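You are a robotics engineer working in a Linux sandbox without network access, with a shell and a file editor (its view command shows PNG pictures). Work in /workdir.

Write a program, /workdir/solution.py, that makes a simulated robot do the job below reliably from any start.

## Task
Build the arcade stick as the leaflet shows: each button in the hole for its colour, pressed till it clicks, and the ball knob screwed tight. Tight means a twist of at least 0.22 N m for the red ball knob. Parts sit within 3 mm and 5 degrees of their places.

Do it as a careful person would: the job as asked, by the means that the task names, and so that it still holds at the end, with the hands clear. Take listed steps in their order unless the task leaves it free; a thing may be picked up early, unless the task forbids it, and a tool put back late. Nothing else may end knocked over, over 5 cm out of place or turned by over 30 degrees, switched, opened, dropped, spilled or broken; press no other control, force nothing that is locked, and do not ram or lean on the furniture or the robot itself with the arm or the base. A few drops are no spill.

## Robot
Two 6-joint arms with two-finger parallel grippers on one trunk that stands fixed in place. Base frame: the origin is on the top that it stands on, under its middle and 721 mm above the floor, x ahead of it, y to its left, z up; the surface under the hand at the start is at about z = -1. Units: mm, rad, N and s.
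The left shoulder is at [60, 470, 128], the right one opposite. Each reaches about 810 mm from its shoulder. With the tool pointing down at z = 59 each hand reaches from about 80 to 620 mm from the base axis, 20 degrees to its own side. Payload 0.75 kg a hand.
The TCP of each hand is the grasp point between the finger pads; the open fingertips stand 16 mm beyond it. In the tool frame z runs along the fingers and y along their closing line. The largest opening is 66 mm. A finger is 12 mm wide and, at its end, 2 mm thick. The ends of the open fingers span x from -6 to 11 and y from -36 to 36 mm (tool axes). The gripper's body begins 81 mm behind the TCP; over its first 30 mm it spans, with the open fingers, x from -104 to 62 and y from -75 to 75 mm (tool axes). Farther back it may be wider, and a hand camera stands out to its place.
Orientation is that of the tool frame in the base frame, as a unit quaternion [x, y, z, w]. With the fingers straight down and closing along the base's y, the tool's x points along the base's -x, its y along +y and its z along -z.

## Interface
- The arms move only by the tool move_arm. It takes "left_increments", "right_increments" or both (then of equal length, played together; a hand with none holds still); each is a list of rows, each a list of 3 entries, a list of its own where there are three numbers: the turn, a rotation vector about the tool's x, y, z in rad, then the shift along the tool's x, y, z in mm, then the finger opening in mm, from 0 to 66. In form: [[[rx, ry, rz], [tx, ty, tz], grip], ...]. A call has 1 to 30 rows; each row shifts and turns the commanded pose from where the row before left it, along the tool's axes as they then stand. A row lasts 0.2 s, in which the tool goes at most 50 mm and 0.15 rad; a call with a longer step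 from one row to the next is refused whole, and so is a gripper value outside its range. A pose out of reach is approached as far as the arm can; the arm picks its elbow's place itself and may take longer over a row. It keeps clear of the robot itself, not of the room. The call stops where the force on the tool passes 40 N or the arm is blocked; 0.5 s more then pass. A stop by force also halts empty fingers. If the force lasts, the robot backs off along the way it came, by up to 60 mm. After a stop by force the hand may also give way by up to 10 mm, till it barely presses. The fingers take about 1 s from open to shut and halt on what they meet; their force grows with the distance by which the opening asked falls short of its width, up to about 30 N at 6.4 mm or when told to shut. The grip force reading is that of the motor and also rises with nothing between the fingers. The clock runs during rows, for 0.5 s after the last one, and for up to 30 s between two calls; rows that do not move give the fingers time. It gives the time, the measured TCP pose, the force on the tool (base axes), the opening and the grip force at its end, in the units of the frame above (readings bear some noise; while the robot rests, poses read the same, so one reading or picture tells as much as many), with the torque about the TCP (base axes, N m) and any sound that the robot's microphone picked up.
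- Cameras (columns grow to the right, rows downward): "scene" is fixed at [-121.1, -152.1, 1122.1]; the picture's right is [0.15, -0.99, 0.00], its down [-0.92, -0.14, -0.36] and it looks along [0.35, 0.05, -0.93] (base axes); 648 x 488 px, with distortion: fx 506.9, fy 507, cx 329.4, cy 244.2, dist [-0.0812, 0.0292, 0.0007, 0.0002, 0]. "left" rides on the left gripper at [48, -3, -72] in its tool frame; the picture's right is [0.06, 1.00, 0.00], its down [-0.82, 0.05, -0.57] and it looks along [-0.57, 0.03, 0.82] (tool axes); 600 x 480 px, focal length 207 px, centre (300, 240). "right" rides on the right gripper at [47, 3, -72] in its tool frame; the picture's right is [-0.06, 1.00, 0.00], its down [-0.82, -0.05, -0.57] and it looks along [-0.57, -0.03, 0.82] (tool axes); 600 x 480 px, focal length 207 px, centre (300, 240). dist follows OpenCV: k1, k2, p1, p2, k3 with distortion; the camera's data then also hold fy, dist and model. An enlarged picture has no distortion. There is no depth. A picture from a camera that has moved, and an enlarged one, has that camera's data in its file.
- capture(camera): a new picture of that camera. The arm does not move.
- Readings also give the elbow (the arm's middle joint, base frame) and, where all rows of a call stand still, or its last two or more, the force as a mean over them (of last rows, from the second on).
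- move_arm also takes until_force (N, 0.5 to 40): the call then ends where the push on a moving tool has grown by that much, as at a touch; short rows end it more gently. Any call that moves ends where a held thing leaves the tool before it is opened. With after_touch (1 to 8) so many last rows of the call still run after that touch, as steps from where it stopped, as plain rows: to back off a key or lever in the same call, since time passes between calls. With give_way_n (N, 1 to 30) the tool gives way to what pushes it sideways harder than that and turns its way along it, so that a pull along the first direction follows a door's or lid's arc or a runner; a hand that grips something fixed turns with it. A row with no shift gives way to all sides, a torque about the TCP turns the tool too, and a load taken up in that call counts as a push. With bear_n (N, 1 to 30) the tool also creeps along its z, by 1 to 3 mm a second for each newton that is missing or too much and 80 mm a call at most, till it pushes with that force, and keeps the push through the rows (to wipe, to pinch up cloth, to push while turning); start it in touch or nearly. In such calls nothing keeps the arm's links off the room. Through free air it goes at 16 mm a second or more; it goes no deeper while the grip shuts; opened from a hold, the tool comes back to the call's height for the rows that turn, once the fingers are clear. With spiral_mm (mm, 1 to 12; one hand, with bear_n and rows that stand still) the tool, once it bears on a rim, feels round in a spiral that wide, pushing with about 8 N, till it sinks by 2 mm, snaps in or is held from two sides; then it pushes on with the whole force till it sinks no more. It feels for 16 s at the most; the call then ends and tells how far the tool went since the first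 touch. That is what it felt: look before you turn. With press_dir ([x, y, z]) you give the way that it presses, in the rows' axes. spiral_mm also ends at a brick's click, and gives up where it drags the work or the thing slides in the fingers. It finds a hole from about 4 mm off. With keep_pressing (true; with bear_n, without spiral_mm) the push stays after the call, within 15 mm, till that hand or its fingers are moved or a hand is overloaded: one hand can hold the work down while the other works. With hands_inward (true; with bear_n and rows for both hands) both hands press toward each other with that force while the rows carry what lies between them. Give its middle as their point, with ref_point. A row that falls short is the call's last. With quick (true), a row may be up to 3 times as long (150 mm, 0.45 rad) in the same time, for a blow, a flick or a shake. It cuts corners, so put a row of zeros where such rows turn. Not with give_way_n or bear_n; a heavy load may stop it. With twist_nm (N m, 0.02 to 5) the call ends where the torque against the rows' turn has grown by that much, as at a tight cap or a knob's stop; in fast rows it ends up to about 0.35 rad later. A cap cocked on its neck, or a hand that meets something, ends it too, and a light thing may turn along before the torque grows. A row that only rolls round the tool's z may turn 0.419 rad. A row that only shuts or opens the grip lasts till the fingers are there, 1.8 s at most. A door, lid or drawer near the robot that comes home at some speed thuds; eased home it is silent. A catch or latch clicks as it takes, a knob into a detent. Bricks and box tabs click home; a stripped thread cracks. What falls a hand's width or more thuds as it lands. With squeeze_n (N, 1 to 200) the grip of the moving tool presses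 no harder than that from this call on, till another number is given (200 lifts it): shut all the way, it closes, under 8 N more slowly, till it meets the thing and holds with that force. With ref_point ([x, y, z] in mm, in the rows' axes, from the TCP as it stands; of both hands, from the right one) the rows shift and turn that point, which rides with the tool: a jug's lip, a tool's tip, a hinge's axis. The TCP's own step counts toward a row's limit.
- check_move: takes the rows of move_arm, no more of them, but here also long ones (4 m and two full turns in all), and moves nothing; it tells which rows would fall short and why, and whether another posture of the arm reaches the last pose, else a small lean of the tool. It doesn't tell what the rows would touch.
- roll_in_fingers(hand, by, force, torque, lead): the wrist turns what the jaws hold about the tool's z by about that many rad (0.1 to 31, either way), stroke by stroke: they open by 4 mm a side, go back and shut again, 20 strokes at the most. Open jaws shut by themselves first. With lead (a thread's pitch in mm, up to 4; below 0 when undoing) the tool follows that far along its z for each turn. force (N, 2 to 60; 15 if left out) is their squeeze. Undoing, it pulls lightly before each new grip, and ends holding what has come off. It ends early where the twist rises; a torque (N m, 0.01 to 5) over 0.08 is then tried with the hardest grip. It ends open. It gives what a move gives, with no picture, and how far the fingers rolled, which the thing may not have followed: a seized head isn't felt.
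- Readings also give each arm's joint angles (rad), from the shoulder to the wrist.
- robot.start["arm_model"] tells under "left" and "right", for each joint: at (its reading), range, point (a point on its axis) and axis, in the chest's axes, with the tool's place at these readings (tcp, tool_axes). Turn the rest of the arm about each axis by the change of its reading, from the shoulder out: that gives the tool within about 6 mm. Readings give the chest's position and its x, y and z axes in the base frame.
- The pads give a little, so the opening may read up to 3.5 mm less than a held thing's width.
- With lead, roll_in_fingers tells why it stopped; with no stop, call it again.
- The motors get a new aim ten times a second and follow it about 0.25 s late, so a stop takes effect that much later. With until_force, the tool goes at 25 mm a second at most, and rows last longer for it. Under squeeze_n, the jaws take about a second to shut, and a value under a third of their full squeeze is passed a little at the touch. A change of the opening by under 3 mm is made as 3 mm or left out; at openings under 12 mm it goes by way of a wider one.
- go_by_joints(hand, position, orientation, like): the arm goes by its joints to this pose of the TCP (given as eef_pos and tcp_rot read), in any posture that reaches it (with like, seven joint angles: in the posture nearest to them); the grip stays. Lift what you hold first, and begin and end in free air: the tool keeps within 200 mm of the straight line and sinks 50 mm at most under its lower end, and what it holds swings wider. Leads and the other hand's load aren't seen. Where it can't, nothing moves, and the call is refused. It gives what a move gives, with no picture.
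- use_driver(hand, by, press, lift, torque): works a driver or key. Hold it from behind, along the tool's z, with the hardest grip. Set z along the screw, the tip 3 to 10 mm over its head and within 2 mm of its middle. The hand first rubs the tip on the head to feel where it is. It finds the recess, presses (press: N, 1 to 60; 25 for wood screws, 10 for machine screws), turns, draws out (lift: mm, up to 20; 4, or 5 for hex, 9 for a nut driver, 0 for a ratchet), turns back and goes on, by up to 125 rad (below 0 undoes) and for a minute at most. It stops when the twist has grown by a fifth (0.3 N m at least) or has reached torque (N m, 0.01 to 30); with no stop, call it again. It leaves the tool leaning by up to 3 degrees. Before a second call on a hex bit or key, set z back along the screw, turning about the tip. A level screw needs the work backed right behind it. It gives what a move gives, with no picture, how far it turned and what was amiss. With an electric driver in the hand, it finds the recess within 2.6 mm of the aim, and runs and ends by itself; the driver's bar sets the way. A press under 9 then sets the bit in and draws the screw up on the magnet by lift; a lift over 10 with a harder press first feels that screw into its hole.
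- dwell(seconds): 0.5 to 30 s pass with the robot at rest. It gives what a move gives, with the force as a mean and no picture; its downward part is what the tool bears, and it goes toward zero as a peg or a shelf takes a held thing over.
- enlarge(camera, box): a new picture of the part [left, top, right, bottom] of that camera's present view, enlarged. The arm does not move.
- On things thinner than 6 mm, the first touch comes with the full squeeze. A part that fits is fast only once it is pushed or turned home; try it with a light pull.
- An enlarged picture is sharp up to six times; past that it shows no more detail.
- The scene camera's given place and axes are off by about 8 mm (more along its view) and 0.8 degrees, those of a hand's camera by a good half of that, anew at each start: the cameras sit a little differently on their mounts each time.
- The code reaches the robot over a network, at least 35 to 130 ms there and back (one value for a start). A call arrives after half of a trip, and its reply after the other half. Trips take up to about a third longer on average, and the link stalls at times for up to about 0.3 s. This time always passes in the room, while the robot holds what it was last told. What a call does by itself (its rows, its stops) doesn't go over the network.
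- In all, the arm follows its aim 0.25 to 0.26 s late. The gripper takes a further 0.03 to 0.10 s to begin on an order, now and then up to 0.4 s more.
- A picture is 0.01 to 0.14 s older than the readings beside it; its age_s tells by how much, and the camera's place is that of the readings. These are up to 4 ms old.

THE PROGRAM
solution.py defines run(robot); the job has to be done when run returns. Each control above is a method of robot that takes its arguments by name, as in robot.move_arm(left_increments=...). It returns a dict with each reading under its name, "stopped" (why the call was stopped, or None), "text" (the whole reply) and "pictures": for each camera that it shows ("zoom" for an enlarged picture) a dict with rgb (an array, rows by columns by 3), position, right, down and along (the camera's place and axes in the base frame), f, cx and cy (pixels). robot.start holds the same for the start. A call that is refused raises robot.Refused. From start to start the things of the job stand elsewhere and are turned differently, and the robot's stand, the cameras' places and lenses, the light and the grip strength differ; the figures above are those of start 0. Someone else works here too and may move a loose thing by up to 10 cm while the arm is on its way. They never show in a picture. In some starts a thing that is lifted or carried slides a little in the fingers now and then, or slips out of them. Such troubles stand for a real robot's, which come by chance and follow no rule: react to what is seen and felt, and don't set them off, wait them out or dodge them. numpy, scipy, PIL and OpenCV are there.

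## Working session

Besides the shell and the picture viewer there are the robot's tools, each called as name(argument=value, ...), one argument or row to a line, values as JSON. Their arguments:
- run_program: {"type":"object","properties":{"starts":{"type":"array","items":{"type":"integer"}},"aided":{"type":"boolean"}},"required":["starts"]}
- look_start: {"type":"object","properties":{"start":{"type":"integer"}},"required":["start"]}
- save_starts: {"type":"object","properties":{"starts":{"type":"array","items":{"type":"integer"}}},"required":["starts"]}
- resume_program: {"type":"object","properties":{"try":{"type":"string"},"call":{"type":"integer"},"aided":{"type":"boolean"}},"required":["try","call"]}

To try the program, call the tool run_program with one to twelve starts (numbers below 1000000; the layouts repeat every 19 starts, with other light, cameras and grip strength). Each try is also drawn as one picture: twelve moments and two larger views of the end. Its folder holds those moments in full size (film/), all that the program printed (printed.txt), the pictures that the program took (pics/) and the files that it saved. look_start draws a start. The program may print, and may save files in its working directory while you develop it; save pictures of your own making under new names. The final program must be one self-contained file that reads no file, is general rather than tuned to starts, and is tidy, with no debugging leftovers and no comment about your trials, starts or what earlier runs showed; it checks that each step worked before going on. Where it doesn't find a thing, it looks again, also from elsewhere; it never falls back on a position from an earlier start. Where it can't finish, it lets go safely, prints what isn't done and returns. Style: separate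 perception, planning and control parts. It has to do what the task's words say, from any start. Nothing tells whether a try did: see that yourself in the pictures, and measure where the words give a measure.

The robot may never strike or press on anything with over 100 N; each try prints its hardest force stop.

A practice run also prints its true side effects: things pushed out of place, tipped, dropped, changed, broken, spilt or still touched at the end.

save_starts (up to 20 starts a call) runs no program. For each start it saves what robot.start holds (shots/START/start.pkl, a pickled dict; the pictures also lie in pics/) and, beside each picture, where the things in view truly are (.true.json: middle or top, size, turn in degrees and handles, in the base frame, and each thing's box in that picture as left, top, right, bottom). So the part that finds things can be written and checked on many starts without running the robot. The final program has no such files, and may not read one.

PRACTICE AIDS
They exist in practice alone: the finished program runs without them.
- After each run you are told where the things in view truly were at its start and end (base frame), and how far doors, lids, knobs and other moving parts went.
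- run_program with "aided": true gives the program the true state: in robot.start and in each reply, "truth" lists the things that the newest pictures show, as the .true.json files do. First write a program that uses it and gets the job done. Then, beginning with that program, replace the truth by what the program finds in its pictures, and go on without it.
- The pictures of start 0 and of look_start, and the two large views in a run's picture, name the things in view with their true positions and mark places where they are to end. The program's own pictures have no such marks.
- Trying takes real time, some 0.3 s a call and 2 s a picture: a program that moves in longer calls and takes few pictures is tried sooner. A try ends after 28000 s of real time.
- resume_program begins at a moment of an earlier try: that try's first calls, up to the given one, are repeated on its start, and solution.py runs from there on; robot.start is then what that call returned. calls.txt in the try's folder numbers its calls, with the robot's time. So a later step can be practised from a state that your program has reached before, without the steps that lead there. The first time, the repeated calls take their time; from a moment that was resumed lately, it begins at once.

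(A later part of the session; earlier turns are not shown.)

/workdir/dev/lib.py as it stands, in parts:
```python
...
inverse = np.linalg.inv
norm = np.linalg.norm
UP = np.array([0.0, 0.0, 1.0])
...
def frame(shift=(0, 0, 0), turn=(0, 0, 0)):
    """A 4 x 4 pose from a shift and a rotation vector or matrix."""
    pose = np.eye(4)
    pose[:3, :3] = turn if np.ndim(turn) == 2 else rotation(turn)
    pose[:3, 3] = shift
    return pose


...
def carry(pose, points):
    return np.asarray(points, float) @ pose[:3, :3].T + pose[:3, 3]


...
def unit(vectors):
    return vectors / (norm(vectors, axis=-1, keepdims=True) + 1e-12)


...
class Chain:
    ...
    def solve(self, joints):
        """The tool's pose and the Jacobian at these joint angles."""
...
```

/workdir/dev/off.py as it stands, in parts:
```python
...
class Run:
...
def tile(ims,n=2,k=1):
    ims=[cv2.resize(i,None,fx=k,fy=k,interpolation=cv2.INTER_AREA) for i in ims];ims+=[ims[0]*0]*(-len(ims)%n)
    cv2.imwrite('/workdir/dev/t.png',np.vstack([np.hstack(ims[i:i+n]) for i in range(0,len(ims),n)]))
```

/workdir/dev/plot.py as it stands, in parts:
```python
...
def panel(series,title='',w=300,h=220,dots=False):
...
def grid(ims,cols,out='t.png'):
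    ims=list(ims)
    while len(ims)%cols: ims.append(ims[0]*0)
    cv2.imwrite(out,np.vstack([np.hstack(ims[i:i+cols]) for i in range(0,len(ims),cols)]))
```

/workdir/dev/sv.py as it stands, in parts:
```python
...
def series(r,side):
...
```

View /workdir/dev/t.png

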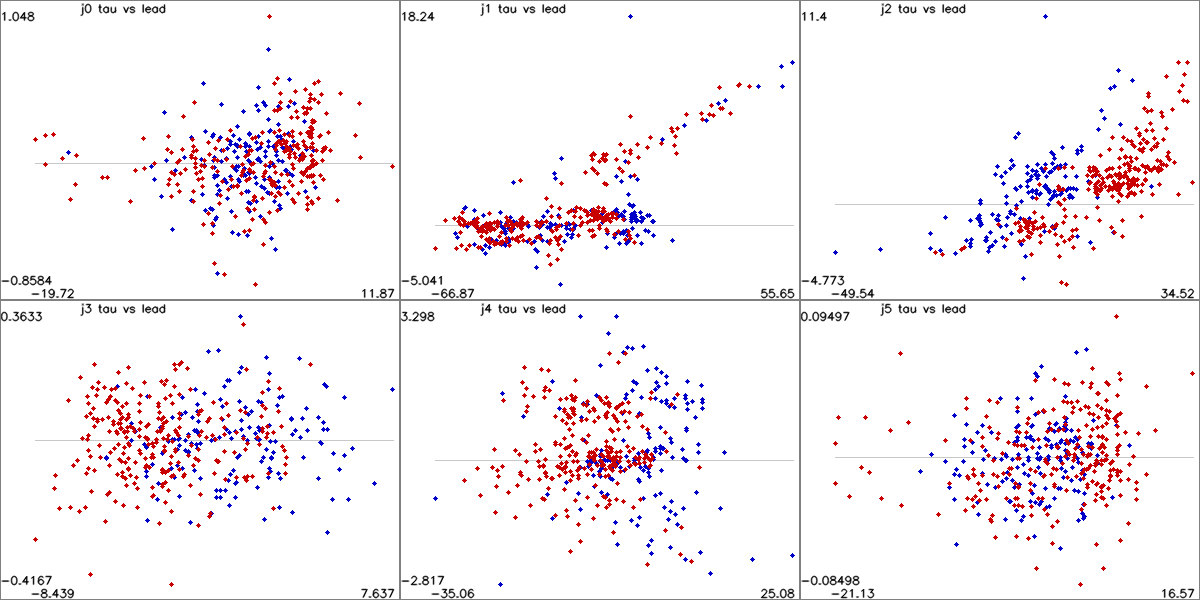

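```bash
cd /workdir/dev; cat > q2.py <<'EOF'
from sv import *
r=Run(sys.argv[1]+'*');P=[]
for side in('left','right'):
    ch,s=series(r,side)
    for a,b in zip(s,s[1:]): b['dq']=b['q']-a['q']; b['dc']=b['qc']-a['qc']
    s=[o for o in s[1:] if o['W'][2]<6]
    for o in s: o['rad']=norm((o['T'][:3,3]-ch.shoulder)[:2])
    def pan(j,x,name):
        g=[[o for o in s if sg*o['dq'][j]>0.002 and sg*o['dc'][j]>0 and abs(o['dq']).max()<0.2] for sg in(1,-1)]
        P.append(plot.panel([([x(o) for o in k],[1e3*(o['qc']-o['q'])[j] for o in k]) for k in g],f'{side} j{j} {name} (blue+)',300,220,True))
    for j in (0,1,2,3,4,5): pan(j,lambda o:o['i'],'call')
    pan(1,lambda o:o['rad'],'rad');pan(2,lambda o:o['rad'],'rad')
plot.grid(P,4)
EOF
python3 q2.py 014
```

```text
(no output)
```

View /workdir/dev/t.png

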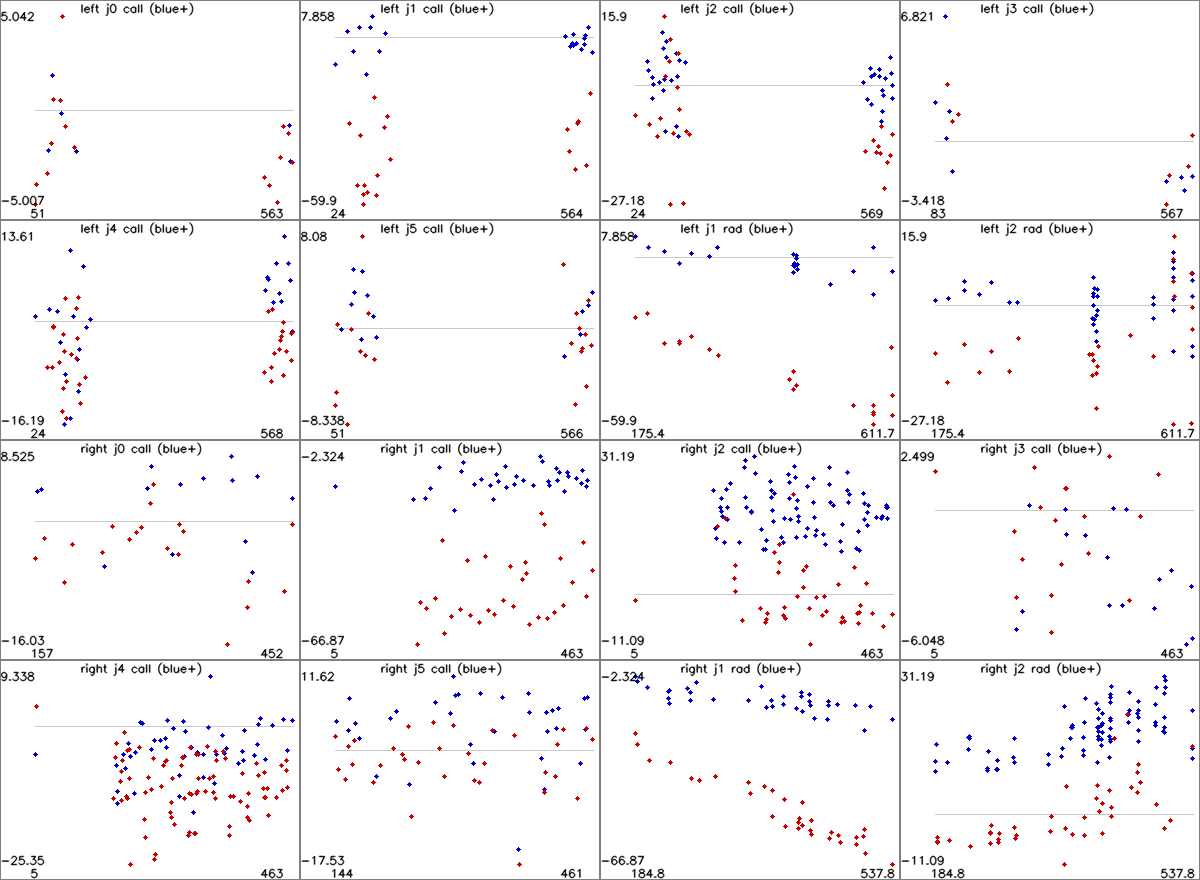

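```bash
cd /workdir/dev; cat > q3.py <<'EOF'
from sv import *
r=Run(sys.argv[1]+'*')
for i in (1,2,125): print(r.calls[i][0],r.calls[i][1],[l for l in r.calls[i][2]['text'].split('\n') if not l.startswith(('left_','right_','chest','truth')) or 'eef' in l])
for side in('left','right'):
    ch,s=series(r,side)
    D=[]
    for a,b in zip(s,s[1:]):
        if b['W'][2]>6 or any(p is None for p in b['path']): continue
        dq=b['q']-a['q'];dc=b['qc']-a['qc']
        if abs(dq).max()<0.2: b['dir']=np.sign(dq)*(abs(dq)>0.003)*(dq*dc>0)
        else:
            if len(b['path'])<6: continue
            d=b['qc']-b['path'][-3];b['dir']=np.sign(d)*(abs(d)>0.03)
        D.append(b)
    for name,S in (('early',[o for o in D if o['i']<124]),('late',[o for o in D if o['i']>125])):
      if len(S)<30: continue
      for useE in (0,1):
        def res(x):
            R=[]
            for o in S:
                e=x[:6]*useE;tw=np.r_[e[:3]+np.cross(e[3:]/1e3,o['cmd'][:3,3]-(300,0,200)),e[3:]/1e3]
                lead=1e3*(o['qc']-o['q']+np.linalg.solve(o['J'],tw));rad=norm((o['T'][:3,3]-ch.shoulder)[:2])/200-2
                m=x[6:12]+o['dir']*x[12:18];m[1:3]+=rad*(x[18:20]+o['dir'][1:3]*x[20:22])
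                R.append((lead-m)*abs(o['dir']))
            return np.array(R)
        x=least_squares(lambda x:np.r_[res(x).ravel(),x*.01],np.zeros(22),loss='soft_l1').x
        n=abs(np.array([o['dir'] for o in S])).sum(0)
        print(side,name,'E',x[:6],'mid',x[6:12],'half',x[12:18],x[18:],'rms',np.sqrt((res(x)**2).sum(0)/n))
EOF
python3 q3.py 014
```

```text
go_by_joints {'hand': 'left', 'position': [289.510596392508, -2.4745419395148955, 231.57660793643737], 'orientation': [0.00039109380452522207, 0.9999676990838935, -0.007033906992589753, 0.0038693651830050725], 'like': [1.119, 0.789, 0.0, 0.368, 0.0, 1.998, 1.117]} ['time_s: 0.8', 'left_eef_pos: [290.0, -3.5, 221.5]', 'right_eef_pos: [301.0, -291.8, 311.2]']
go_by_joints {'hand': 'right', 'position': [299.74699569571516, -292.306988820182, 316.3572877992723], 'orientation': [-0.0001810136293158147, 0.9999980811554, 0.0007649862810468086, 0.0017943565904801782], 'like': [0.639, -0.155, 0.0, 1.466, 0.0, 1.845, 0.637]} ['time_s: 1.7', 'left_eef_pos: [290.0, -3.5, 221.5]', 'right_eef_pos: [301.0, -291.8, 311.2]']
go_by_joints {'hand': 'left', 'position': [275.16103302412876, -104.77973397574812, 77.30414426643802], 'orientation': [0.6256403794944092, 0.7694579536997003, -0.07671959712533252, 0.10306636915739527], 'like': [1.203, 0.869, 0.0, 0.777, 0.031, 1.274, -0.169]} ['time_s: 159.9', 'left_eef_pos: [274.2, -102.2, 59.3]', 'right_eef_pos: [249.7, -374.4, 208.4]', 'stops so far: 1, the hardest at 40 N']
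left early E [0. 0. 0. 0. 0. 0.] mid [ -0.23 -20.44  -1.93   1.29  -3.47  -0.06] half [ 1.69 20.19  4.45  0.16  3.42  2.43] [-11.34   1.89   4.69  -2.22] rms [2.86 6.76 8.53 2.48 6.59 3.92]
left early E [ 5.88  2.11 -2.16  3.69  0.76 11.97] mid [-12.03 -14.01  -5.82   1.16  -3.2    0.36] half [ 0.93 20.03  5.06 -0.32  2.34  2.08] [-10.15  -1.57   3.31  -2.15] rms [2.47 5.87 8.2  2.43 6.27 3.78]
left late E [0. 0. 0. 0. 0. 0.] mid [ -0.83 -20.6   -8.22  -1.07   0.72   0.46] half [ 2.33 20.31  7.34 -1.12  4.9   1.43] [-12.05  -1.09   8.28   1.58] rms [3.36 4.22 7.29 0.85 5.28 3.31]
left late E [-29.84 -14.5   -4.85   5.15   4.08 -62.77] mid [ 61.5  -16.2   -0.21   0.62  -5.72   0.24] half [ 1.76 20.16  7.13 -0.74  4.83  1.46] [-13.97   2.16   6.81  -0.02] rms [3.16 3.75 6.48 1.22 4.8  3.11]
right late E [0. 0. 0. 0. 0. 0.] mid [  0.13 -30.99  10.03  -1.5   -7.06   1.07] half [ 3.04 19.38  8.94 -0.67  3.65  2.68] [-13.49   7.66   9.02  -0.51] rms [5.91 3.11 5.12 2.32 5.25 4.88]
right late E [-62.19  33.91  -1.48  -0.03   5.49 130.88] mid [134.41 -22.98   3.15   2.63  -5.48   3.38] half [ 2.34 18.93  8.56 -0.59  3.27  2.46] [-12.51   1.18   8.51  -0.32] rms [3.95 3.13 5.13 1.92 4.73 4.21]
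```

```bash
cd /workdir/dev; cat > q4.py <<'EOF'
from sv import *
r=Run(sys.argv[1]+'*');ch,s=series(r,sys.argv[2]);a=list(map(int,sys.argv[3:]))
np.set_printoptions(precision=1)
for lo,hi in zip(a[::2],a[1::2]):
    S=[o for o in s if lo<=o['i']<=hi];print('rad',norm((S[0]['T'][:3,3]-ch.shoulder)[:2]).round(),S[0]['q'])
    for p,o in zip(S[:1]+S,S): print(o['i'],len(o['path']),'dq',((o['q']-p['q'])*1e3).round(1),'lead',((o['qc']-o['q'])*1e3).round(1),'tau',o['tau'][[0,1,2,4]])
EOF
python3 q4.py 014 right 142 156 197 222 448 463 | sed 's/  */ /g'
```

```text
rad 537.0 [1.4 0.7 1. 0. 1.5 0.5]
142 14 dq [0. 0. 0. 0. 0. 0.] lead [ 6. -12.2 -3.5 -2.6 0.7 3.5] tau [ 0.4 -0.8 -3. -2.4]
144 4 dq [ 0.3 18. 70.1 -0.9 -87.4 -9. ] lead [ 5.3 -17.2 23.4 -3.2 -13.3 2.3] tau [-0.2 1.5 1.5 0.5]
146 1 dq [ 0.4 0.8 0.2 -2.2 -0.2 7. ] lead [ 4.7 -58.3 26.1 -1. -16.1 4.5] tau [0.2 0.8 2.7 2. ]
147 2 dq [ 0.2 -0. 0. 0.1 0. 2. ] lead [ 4.5 -58.7 26.5 0.1 -16.5 0.3] tau [0.2 0.4 2. 1.7]
148 2 dq [ -0.2 -1.7 11.9 -0.1 -11.2 -4. ] lead [ 4.7 -57.4 15. 1. -5.7 -2.9] tau [-0.3 1.2 3.4 2.4]
149 2 dq [ 0.4 0.5 0.5 7.1 2.3 -0. ] lead [ 4.3 -58.3 14.9 -5.4 -7.1 6.2] tau [ 0.2 -0.5 1.1 1.4]
150 2 dq [-0.4 -1.1 2.6 -4.2 -4.9 0. ] lead [ 4.7 -57.6 12.7 -3.9 -3.1 6.5] tau [0.1 0.5 3. 2.4]
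151 2 dq [ 0.1 -0.8 0.6 -1. 9. 0. ] lead [ 4.6 -56.8 12.1 -3. -12. 6.5] tau [0.2 0.2 0.6 0.6]
152 3 dq [ 0.4 -4.6 -103.1 0.1 106.7 2. ] lead [ 4.3 -66.9 15.3 -3.1 -14.1 4.6] tau [-0. -2. -1.3 -0.2]
154 10 dq [-378.4 -378.7 677.3 -7.2 -298. -679. ] lead [ -3.2 -11.5 14.1 -1. -9.1 -2. ] tau [-0.1 1.2 1.1 0.1]
rad 524.0 [ 1.2 0.6 1.1 0. 1.4 -0.1]
197 16 dq [0. 0. 0. 0. 0. 0.] lead [ 1.9 -18.7 26.6 -2.6 -14.9 -1.7] tau [0.5 1.3 1.3 0.4]
200 3 dq [ -8.8 -85.7 177.1 -1.9 -88.2 -10. ] lead [ -3.1 -63.2 28.6 -4.6 -17.1 -2.2] tau [0.1 0.4 2.9 2.1]
201 2 dq [ -0.2 -1.5 20.8 -0.1 -28.4 -0. ] lead [ 1.2 -52.9 30.1 -4.5 -20.4 6.9] tau [-0.1 0.5 2.6 1.8]
202 2 dq [ 0.4 -0.3 9.7 0.1 -10.1 -0. ] lead [ 3.8 -52.3 21.8 -4.6 -12.1 6.9] tau [0. 0.3 2.1 1.5]
203 2 dq [0.5 0.5 2.5 0.2 0.1 0. ] lead [ 3.3 -52.8 19.7 -4.8 -12.5 6.9] tau [ 0.4 -0.1 0.7 0.7]
204 2 dq [ 0.2 -0. 0.1 0.1 0.1 0. ] lead [ 3.2 -52.8 20. -4.9 -12.6 6.9] tau [ 0.1 -0.1 1.2 1. ]
205 2 dq [ 0.3 0.1 -0.2 -0.6 -0.2 0. ] lead [ 2.9 -52.9 20.2 -4.2 -12.4 6.9] tau [0.4 0.1 1.3 1. ]
206 2 dq [ 0.1 -0.3 1.9 0. -3. 0. ] lead [ 1.8 -52.6 18.4 -4.3 -9.4 6.9] tau [0.2 0.3 1.7 1.3]
207 4 dq [ -1.4 -0.1 12.3 0.2 -17.7 0. ] lead [ 2. -0.1 27.1 -4.5 -23.6 7. ] tau [ 0.4 9.5 5.6 -0.1]
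208 7 dq [ 3.2 82.2 -209.9 1.7 142.1 3. ] lead [ 9. -15.7 19.1 -6.1 -14.7 10.8] tau [0. 1.4 1.3 0.4]
211 2 dq [ 2.2 -33.7 88.3 -13.9 14.5 4. ] lead [ 4.7 -57.4 18.7 -5.5 -4.2 6.6] tau [-0.1 0.6 2.9 2.2]
212 2 dq [ 2.8 -1.3 23.4 -2.1 -36.9 2. ] lead [ 1.8 -48.3 18.6 -3.8 -11.5 5.1] tau [-0.2 1.1 2.9 1.8]
213 1 dq [-1.3 0.3 1.9 2.3 -1.3 1. ] lead [ -2.7 -48.3 18.1 -6.1 -11.9 4.1] tau [-0.2 0. 1.3 1.1]
214 2 dq [-0.6 -0.1 0.2 -0.2 1.3 0. ] lead [ -2. -48.2 17.9 -5.9 -13.1 1.8] tau [-0.4 -1.1 -0.9 -0.2]
215 2 dq [ 0.1 -0.1 -0.1 0. 4. -0. ] lead [ 0.5 -48.1 18. -5.9 -17.1 -0.4] tau [-0.1 -1.3 -1.9 -0.9]
216 2 dq [ 0.7 -0. -0.3 -1.7 -11.3 -3. ] lead [ 2.1 -48.1 18.3 -4.2 -5.8 0.3] tau [0.1 0.2 1.7 1.3]
217 1 dq [-0.1 -0.1 0.9 -0. 9.9 0. ] lead [ 1.4 -47.9 17.4 -4.2 -2.6 7.1] tau [0.2 0.2 1.6 1.3]
218 6 dq [ -0.6 25.5 8. -0.2 -23.1 -0. ] lead [ 1.6 -21.1 31.2 -4. -24.5 7.6] tau [ 0.1 1.2 0.6 -0.2]
219 3 dq [ 0.9 -0.4 23.1 -3.7 -30.9 2. ] lead [ 2.7 -52.5 27.2 -0.4 -23.6 6.1] tau [0.2 0.6 2.1 1.4]
220 4 dq [-0.2 -4.1 8.1 -0.1 -9.7 -0. ] lead [ 2.2 -37.7 19.5 -1.1 -27.8 6. ] tau [ 0.2 3.9 2.4 -0.2]
221 4 dq [ 0.1 -3.2 5.6 -1. -6.4 0. ] lead [ 1.5 -23.7 16.3 -0.7 -24.9 5.9] tau [ 0.1 3.7 1.1 -1.2]
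222 4 dq [ 0. 0.4 0. 0. -0.2 5. ] lead [ 1. -3.5 22.8 -1.1 -20.6 0.9] tau [-0.1 7. 3.9 -0.3]
rad 392.0 [1.2 0.2 1.8 0. 1.1 0.5]
448 9 dq [0. 0. 0. 0. 0. 0.] lead [ -1.6 -16.3 12. -3. -6.4 4.1] tau [ 0.1 0.3 -0.1 -0.4]
451 2 dq [ 25.8 -50.3 88.4 -0.1 -40.4 27. ] lead [ 2.9 -50.6 19.7 -3.3 -6.2 8.1] tau [ 0.3 -0.1 2.3 1.4]
452 2 dq [ -2.5 11.3 18.8 2.8 -32.8 5. ] lead [ -0.4 -12.7 20.1 -6. -8. 3.3] tau [-0.1 1.3 1.4 0.3]
453 1 dq [ 0.5 -0.3 4. -1.7 2.1 -12. ] lead [ 4.8 -42.9 17.2 -4.3 -4.5 3.4] tau [0.1 0.1 1.9 1.2]
454 4 dq [ -0.3 17. 15.9 1.9 -36.6 7. ] lead [ 5.1 -10.7 19.7 -6.1 -11.3 8.3] tau [0.1 0.9 1.1 0.2]
455 3 dq [ 0.4 16. 15.9 -1.8 -31.7 1. ] lead [ 4.7 -8.3 20. -4.3 -14.5 7.3] tau [ 0.2 3.6 2.6 -0.1]
456 4 dq [0. 0. 0. 0. 0. 0.] lead [ 4. -8.9 19.6 -5. -15.5 7.2] tau [ 0.1 3.7 2.2 -0.4]
457 4 dq [ 0. -0.5 0.8 -0. -1.2 0. ] lead [ 3.6 -2.2 21.3 -5.8 -12.3 7.2] tau [ 0. 6.5 4.6 -0.3]
458 4 dq [ 0. 0.3 0. -0. -0.1 -0. ] lead [ 3.8 2.6 22.7 -5.8 -13.3 7.2] tau [-0.1 6. 3.3 -0.7]
459 4 dq [ 0.4 -0. -0. -0.8 -0. 4. ] lead [ 3.7 15.8 28.2 -5.2 -8.4 3.1] tau [0. 6.3 4.6 0.1]
460 4 dq [ 0. -0. 0.4 -0. -0.7 -2. ] lead [ 3.6 30.7 32.5 -5.9 -8.7 5.1] tau [-0.2 10.2 7.9 0.2]
461 1 dq [-1.7 -0.7 -0.1 3.1 0.4 -2. ] lead [ 0.6 -27. 4.1 -3.4 -5.2 1.7] tau [-0. 1.7 0.9 -0.2]
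462 2 dq [ 0.1 -0.4 0.1 0. 2.2 0. ] lead [ 0.5 -26.7 4.1 -3.5 -7.4 1.7] tau [-0.1 -0.5 -1.1 -0.3]
463 3 dq [ -0.9 -52.3 -55.9 3.6 100.7 -1. ] lead [ 1.5 -41.5 -4.4 -5.8 1.1 7. ] tau [ 0.4 -1.7 -1.5 0. ]
```

```bash
cd /workdir/dev; cat > q5.py <<'EOF'
from sv import *
def data(r,side,lo=0,hi=1e9):
    ch,s=series(r,side);D=[]
    for a,b in zip(s,s[1:]):
        if b['W'][2]>6 or a['W'][2]>6 or any(p is None for p in b['path']) or not lo<=b['i']<=hi: continue
        p=b['path'];b['p']=np.array(([p[0]]*30+p)[-30:]);b['q0']=a['q'];D.append(b)
        rad=unit((b['T'][:3,3]-ch.shoulder)*(1,1,0));R=np.array([rad,np.cross(UP,rad),UP]);b['Jr']=np.vstack([R@b['J'][:3],R@b['J'][3:]*1e3]);b['Ji']=inverse(b['J'])
        b['last']=norm(b['J'][:3]@(p[-1]-(p[-2] if len(p)>1 else a['qc'])))
    return {k:np.array([o[k] for o in D]) for k in('p','q0','q','Jr','Ji','cmd','i','last')}
def predict(D,x,useE):
    e=x[:6]*useE;tw=np.c_[e[:3]+np.cross(e[3:]/1e3,D['cmd'][:,:3,3]-(300,0,200)),np.tile(e[3:]/1e3,(len(D['q']),1))]
    off=np.einsum('nij,nj->ni',D['Ji'],tw);Q=D['q']
    mid=np.tile(x[6:12],(len(Q),1));half=np.tile(x[12:18],(len(Q),1))
    g1=np.sin(Q[:,1]);g2=np.sin(Q[:,1]+Q[:,2])-.9
    mid[:,1]+=x[18]*g1+x[20]*g2;half[:,1]+=x[19]*g1+x[21]*g2;mid[:,2]+=x[22]*g2;half[:,2]+=x[23]*g2
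    q=D['q0'].copy();half=abs(half)
    for k in range(30):
        c=D['p'][:,k]+off;q=np.clip(q,c-(mid+half)/1e3,c-(mid-half)/1e3)
    return np.einsum('nij,nj->ni',D['Jr'],Q-q),(Q-q)*1e3
if __name__=='__main__':
  r=Run(sys.argv[1]+'*');np.set_printoptions(precision=1)
  for side,lo,hi in(('left',0,124),('left',126,999),('right',0,999)):
    D=data(r,side,lo,hi)
    for useE in(0,1):
        x0=np.r_[np.zeros(6),0,-15,0,0,0,0,2,15,8,1,3,3,np.zeros(6)]
        x=least_squares(lambda x:np.r_[(predict(D,x,useE)[0]/(.5,.5,.7,4,4,4)).ravel(),(x-x0)*.1],x0,loss='soft_l1').x
        e,dq=predict(D,x,useE)
        print(side,lo,len(e),'E',x[:6],'mid',x[6:12],'half',x[12:18],x[18:]);print('   rms cart',np.sqrt((e**2).mean(0)).round(2).tolist(),'joint',np.sqrt((dq**2).mean(0)))
EOF
python3 q5.py 014 | sed 's/  */ /g'
```

```text
left 0 56 E [0. 0. 0. 0. 0. 0.] mid [ -0.2 -18.5 -3. 1.2 -2.8 0.1] half [ 2.4 17.5 6.9 2. 4.4 3.9] [-14.8 6.3 -19.3 -2.7 3.7 -2.5]
 rms cart [0.66, 0.6, 3.13, 1.67, 5.06, 2.09] joint [1.9 5.9 9.2 1.9 6. 3.1]
left 0 56 E [ 0.9 -0.2 -1. 3. -0. 1.7] mid [ -1.5 -14.2 -6.4 0.2 -0.7 0.6] half [ 2.3 17.5 6.7 1.8 4.1 3.7] [-16.1 5.5 -12.4 -0.9 -6.4 -1.2]
 rms cart [0.68, 0.55, 2.93, 1.74, 5.02, 2.22] joint [1.9 5.8 8.4 2. 5.7 3.1]
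left 126 76 E [0. 0. 0. 0. 0. 0.] mid [ -1.2 -17. -7.4 -0.8 0.9 0.8] half [ 2.7 17.3 7.4 1. 4.8 3.2] [-17.5 9.5 -5.6 1. -5.2 1. ]
 rms cart [0.95, 0.84, 1.07, 2.1, 2.84, 1.98] joint [2.8 3.5 6.3 2.3 4.5 3.3]
left 126 76 E [-0.9 -0.5 -1.4 0.3 2.2 -2.1] mid [ 0.2 -14.7 -6.1 0.8 -1. -0.3] half [ 2.7 17.2 7.6 1.1 5. 3.3] [-17.6 8.7 -6.8 1. -3. 1.4]
 rms cart [0.93, 0.83, 1.09, 2.2, 2.85, 2.05] joint [2.9 3.3 5.9 2.5 4.3 3.5]
right 0 205 E [0. 0. 0. 0. 0. 0.] mid [ -0. -28.8 10. -2.6 -8.8 1.8] half [ 4.5 15.9 9.7 1.2 3.4 4.9] [-10.1 10.1 -39.6 3.5 30.3 1.8]
 rms cart [1.05, 0.86, 1.07, 1.81, 3.62, 2.57] joint [3.7 3.9 6.2 2.1 5.3 4.8]
right 0 205 E [ 0.1 2.8 -1.7 -0.6 2.6 1.4] mid [ 3. -17.5 1.2 -0.7 -8.2 2.5] half [ 3. 15.9 9.4 0.9 3.7 4. ] [-15.6 10.1 -30.3 5.2 11. 0.9]
 rms cart [1.02, 0.63, 0.94, 1.75, 3.23, 2.15] joint [2.2 3.9 6.4 2.1 4.9 3.4]
```

```bash
cd /workdir/dev; cat > q6.py <<'EOF'
from off import *
import collections
r=Run(sys.argv[1]+'*')
print(collections.Counter(k for c in r.calls for k in c[2] if not k.startswith(('left_','right_','chest'))))
print([ (i,c[0],c[2]['heard']) for i,c in enumerate(r.calls) if 'heard' in c[2]])
print(r.calls[82][2].keys(),r.calls[82][2]['text'][:300],r.calls[82][2]['pictures'])
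print(r.calls[80][2]['pictures'].keys())
ds=[]
for i,m in r.meta.items():
    p=next(iter(r.calls[i][2]['pictures'].values()));k=i
    while r.calls[k][0] in('capture','enlarge'):k-=1
    rep=r.calls[k][2];s=m['side'];T=frame(rep[s+'_eef_pos'],Rotation.from_quat(rep[s+'_tcp_rot']).as_matrix())
    ds.append((i,s,carry(inverse(T),p['position'])))
for s in('left','right'):
    med=np.median([d[2] for d in ds if d[1]==s],0);print(s,med,[(d[0],(d[2]-med).round(1).tolist()) for d in ds if d[1]==s and norm(d[2]-med)>.4])
EOF
python3 q6.py 014; ./lg 014 200 208;  ./lg 014 280 286
```

```text
Counter({'stopped': 570, 'text': 570, 'truth': 570, 'pictures': 570, 'time_s': 433, 'stops so far': 346, "right joints allow a turn about the tool's z of": 272, "left joints allow a turn about the tool's z of": 157, 'taken': 32, '4.00 times; it has an f, cx and cy of its own': 32, '1.50 times; it has an f, cx and cy of its own': 28, 'heard': 11, '3.75 times; it has an f, cx and cy of its own': 8, '1.67 times; it has an f, cx and cy of its own': 6, '3.72 times; it has an f, cx and cy of its own': 6, '3.97 times; it has an f, cx and cy of its own': 5, '3.78 times; it has an f, cx and cy of its own': 5, '3.77 times; it has an f, cx and cy of its own': 3, '3.69 times; it has an f, cx and cy of its own': 3, '3.68 times; it has an f, cx and cy of its own': 2, '3.81 times; it has an f, cx and cy of its own': 2, 'arm_model': 1, 'stopped in row 4 (left hand)': 1, '3.70 times; it has an f, cx and cy of its own': 1, '3.66 times; it has an f, cx and cy of its own': 1, '3.80 times; it has an f, cx and cy of its own': 1, '3.62 times; it has an f, cx and cy of its own': 1, '3.82 times; it has an f, cx and cy of its own': 1})
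[(68, 'move_arm', 'snap'), (94, 'move_arm', 'snap'), (122, 'move_arm', 'snap'), (177, 'move_arm', 'snap'), (223, 'move_arm', 'snap'), (259, 'move_arm', 'snap'), (301, 'move_arm', 'snap'), (330, 'move_arm', 'snap'), (362, 'move_arm', 'snap'), (392, 'move_arm', 'snap'), (421, 'move_arm', 'snap')]
dict_keys(['stopped', 'text', 'taken', 'truth', 'pictures']) taken {'left': {'position': array([272.4, -25.8, 164.4]), 'right': array([ 0.97, -0.22,  0.03]), 'down': array([-0.2 , -0.8 ,  0.56]), 'along': array([-0.1 , -0.55, -0.83]), 'f': 206.6, 'cx': 300.0, 'cy': 240.0, 'age_s': 0.081}}
dict_keys([])
left [ 47.84  -3.13 -70.32] [(44, [0.2, -0.4, -0.2]), (52, [0.2, -0.3, 0.4]), (81, [-0.2, 0.2, 2.2]), (82, [0.1, -0.0, 3.1]), (134, [0.1, -0.2, -0.3]), (136, [-0.4, -0.1, -0.2]), (468, [0.4, -0.0, -0.1]), (474, [0.2, -0.4, 0.2]), (480, [-0.3, 0.0, 0.3]), (492, [0.1, 0.4, 0.1]), (496, [-0.4, 0.3, 0.1]), (498, [0.3, -0.4, -0.0]), (511, [0.2, -0.2, -0.9]), (514, [-0.3, 0.1, 0.4]), (535, [-0.3, 0.1, -0.8])]
right [ 48.35   3.74 -72.19] [(10, [0.2, -0.3, 0.4]), (11, [0.2, -0.3, 0.4]), (143, [-0.3, 0.5, 0.7]), (145, [-0.2, 0.1, -0.4]), (153, [-0.4, -0.1, -0.8]), (166, [-0.3, 0.2, 0.4]), (167, [-0.3, 0.3, 0.5]), (190, [0.2, 0.1, 0.3]), (196, [-0.4, -0.0, -0.4]), (199, [0.5, -0.0, 0.6]), (242, [0.1, 0.0, -0.5]), (244, [-0.2, -0.4, 0.3]), (245, [-0.2, -0.4, 0.3]), (274, [-0.3, 0.0, -0.5]), (319, [0.3, 0.1, 0.5]), (320, [0.4, 0.2, 0.7]), (368, [0.3, -0.3, 0.2]), (370, [-0.4, -0.2, -0.1]), (399, [-0.0, 0.1, 0.7]), (407, [-0.0, 0.3, -0.7]), (409, [0.4, 0.1, 0.2]), (410, [0.4, 0.1, 0.2]), (443, [0.6, -0.4, -0.1]), (447, [-0.1, -0.3, -0.4])]
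200 move r [224,-2,91] err [0.6,2.3,-3.8] F [4,10,0] foot [0.4,2,11.2] 
201 move r [225,-1,86] err [0.8,2.5,1.8] F [3,9,0] foot [0.7,2.5,5.8] 
202 move r [224,-2,83] err [0.4,2,-0.4] F [3,7,0] foot [0.3,2,3.1] 
203 move r [224,-3,82] err [-0.1,1.4,-1.4] F [2,2,-1] foot [-0.2,1.3,2.1] 
204 move r [224,-3,82] err [-0.2,1.4,-1.4] F [2,4,-1] foot [-0.3,1.3,2.1] 
205 move r [224,-2,82] err [-0.2,1.5,-1.4] F [2,4,-0] foot [-0.3,1.4,2.1] 
206 move r [224,-2,81] err [-0.2,1.6,-1.8] F [2,6,-0] foot [-0.3,1.6,1.7] 
207 move r [224,-2,78] err [0.5,1.5,6.2] F [1,0,20] foot [0.5,1.7,-1.8] 
208 move r [230,19,98] err [2.1,-0.4,-3.9] F [1,2,3] foot [5.8,23,18.1] 
280 move r [230,-83,86] err [1.5,1.5,2.6] F [1,2,2] foot [1.6,1.8,6.1] 
281 move r [230,-83,81] err [1,1.5,-2.4] F [0,2,3] foot [1,1.6,1.1] 
282 move r [229,-86,80] err [-0,-1,-3.3] F [2,4,-2] foot [-0.2,-1.4,0.3] 
283 move r [229,-85,80] err [0.2,-0.5,-3.2] F [2,5,-1] foot [0,-0.8,0.3] 
284 move r [229,-84,80] err [0.6,0.6,-3.3] F [3,6,-1] foot [0.5,0.5,0.2] 
285 move r [230,-84,76] err [1.1,0.8,4.4] F [-1,-2,13] foot [1.1,0.7,-3.6] 
286 move r [235,-60,99] err [0.3,0.9,-2.8] F [-1,-2,1] foot [5.8,23.9,19.2] 
```

```bash
cd /workdir/dev; W=110 ./lg 014 170 462 "push|foot \[.*,-1[5-9]|foot \[.*,-2[0-9]" | grep -v "open\|relax" | sed 's/move r .* F/move F/' | paste -sd' ' | sed 's/ \([0-9]* move\)/\n\1/g; s/[0-9]* push //g; s/foot//g'
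```

```text
176 move F [-1,-1,12]  [0.2,0.4,-18.4]  10 F [-1.3,-1.1,15.9]  [-0.1,-0,-19.4] {'heard': 'snap',} 17 F [0,0.4,16.2]  [-0,0.2,-19.6]  24 F [-0.9,-1.1,15.9]  [-0.1,0.2,-19.6]  30 F [-1.4,-1.3,17.5]  [-0.1,0.2,-19.7]  33 F [0.5,0.6,25.4]  [-0.1,0.2,-19.8] 
219 move F [3,7,0]  [0.4,0.6,-17.7]  10 F [0.8,1.3,8.5]  [0.5,0.7,-18]  17 F [-0.9,-3.4,8.8]  [0.7,0.7,-18]  24 F [-0,0.6,14.7]  [0.7,0.7,-18.2]  30 F [-1.3,-5.6,17.8]  [0.4,0.2,-19.1] {'heard': 'snap',} 33 F [-0.1,2.2,24.6]  [0.4,0.2,-19.2] 
254 move F [1,1,13]  [0.9,0.5,-18.4]  10 F [-0.2,-0.7,14.4]  [1,0.5,-18.4]  17 F [-2.1,-4.3,13]  [0.9,0.6,-18.4]  24 F [-0.4,-1.7,14.8]  [0.9,0.4,-18.5]  30 F [0.5,1.4,21.1]  [0.9,0.4,-18.6]  33 F [1.9,4.2,26.4]  [0.5,0.1,-20.4] {'heard': 'snap',}
297 move F [0,-0,15]  [0.3,0.3,-18.1]  10 F [0.9,0.4,14.4]  [0.4,0.4,-18.2]  17 F [0.8,-0.2,15.5]  [0.5,0.4,-18.2]  24 F [-0,0.2,16]  [0.5,0.4,-18.2]  30 F [-0.7,-0.5,20.3]  [0.2,0,-19.3] {'heard': 'snap',} 33 F [-1.5,-2.3,22.9]  [0.2,0.1,-19.8] 
329 move F [2,1,16]  [-0,0.3,-18.3]  10 F [0.3,-1.1,12.9]  [0.2,-0.1,-19.3] {'heard': 'snap',} 17 F [0.6,0.8,15.6]  [0.3,0.1,-19.4]  24 F [-0.8,-0.9,15.3]  [0.2,0.1,-19.4]  30 F [0.6,0.3,22.8]  [0.3,0.1,-19.6]  33 F [0.1,1.2,24.6]  [0.3,0.2,-19.9] 
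358 move F [1,2,12]  [0.2,0.3,-18.2]  10 F [0.7,-0.1,11]  [0.3,0.3,-18.3]  17 F [-0.8,-4.8,12.8]  [0.3,0.4,-18.3]  24 F [-0.4,-1.2,14.8]  [0.3,0.4,-18.4]  30 F [-0.4,0.2,21.2]  [0.2,0.1,-19.7] {'heard': 'snap',} 33 F [1.8,5.7,24.4]  [0.2,-0.2,-21.8] 
387 move F [2,2,11]  [0,0.6,-18.2]  10 F [0.9,2,14.3]  [0.3,0.9,-18.2]  17 F [0.9,-0.9,13.8]  [0.4,0.9,-18.2]  24 F [-1.1,-2.3,16.7]  [0.6,0.9,-18.3]  30 F [0.1,-0.4,22.3]  [0.7,0.9,-18.5]  33 F [-0,1.9,27.2]  [0.6,0.5,-20.5] {'heard': 'snap',}
419 move F [1,1,4]  [-0.1,-0,-18.3]  10 F [0.3,-0.5,12.4]  [-0,-0.1,-18.6]  17 F [-0.1,-1.1,11.2]  [0.3,-0.1,-19.6] {'heard': 'snap',} 24 F [0.5,2.2,19.2]  [0.2,-0.1,-19.6]  30 F [1,1.2,24]  [0.3,0.1,-20.2]  33 F [-0.2,-2,24.8]  [0.4,-0.2,-21.4] 
455 move F [1,0,10]  [-0,0.5,-17.5]  10 F [-0.1,-1.2,10.9]  [-0,0.5,-17.5]  17 F [0.1,0.8,18.6]  [-0,0.5,-17.5]  24 F [-1.2,-2.6,17.1]  [-0,0.5,-17.6]  30 F [0.3,0.6,17.4]  [0,0.5,-17.6]  33 F [0.3,2.9,28.4]  [0,0.5,-17.7] 
```

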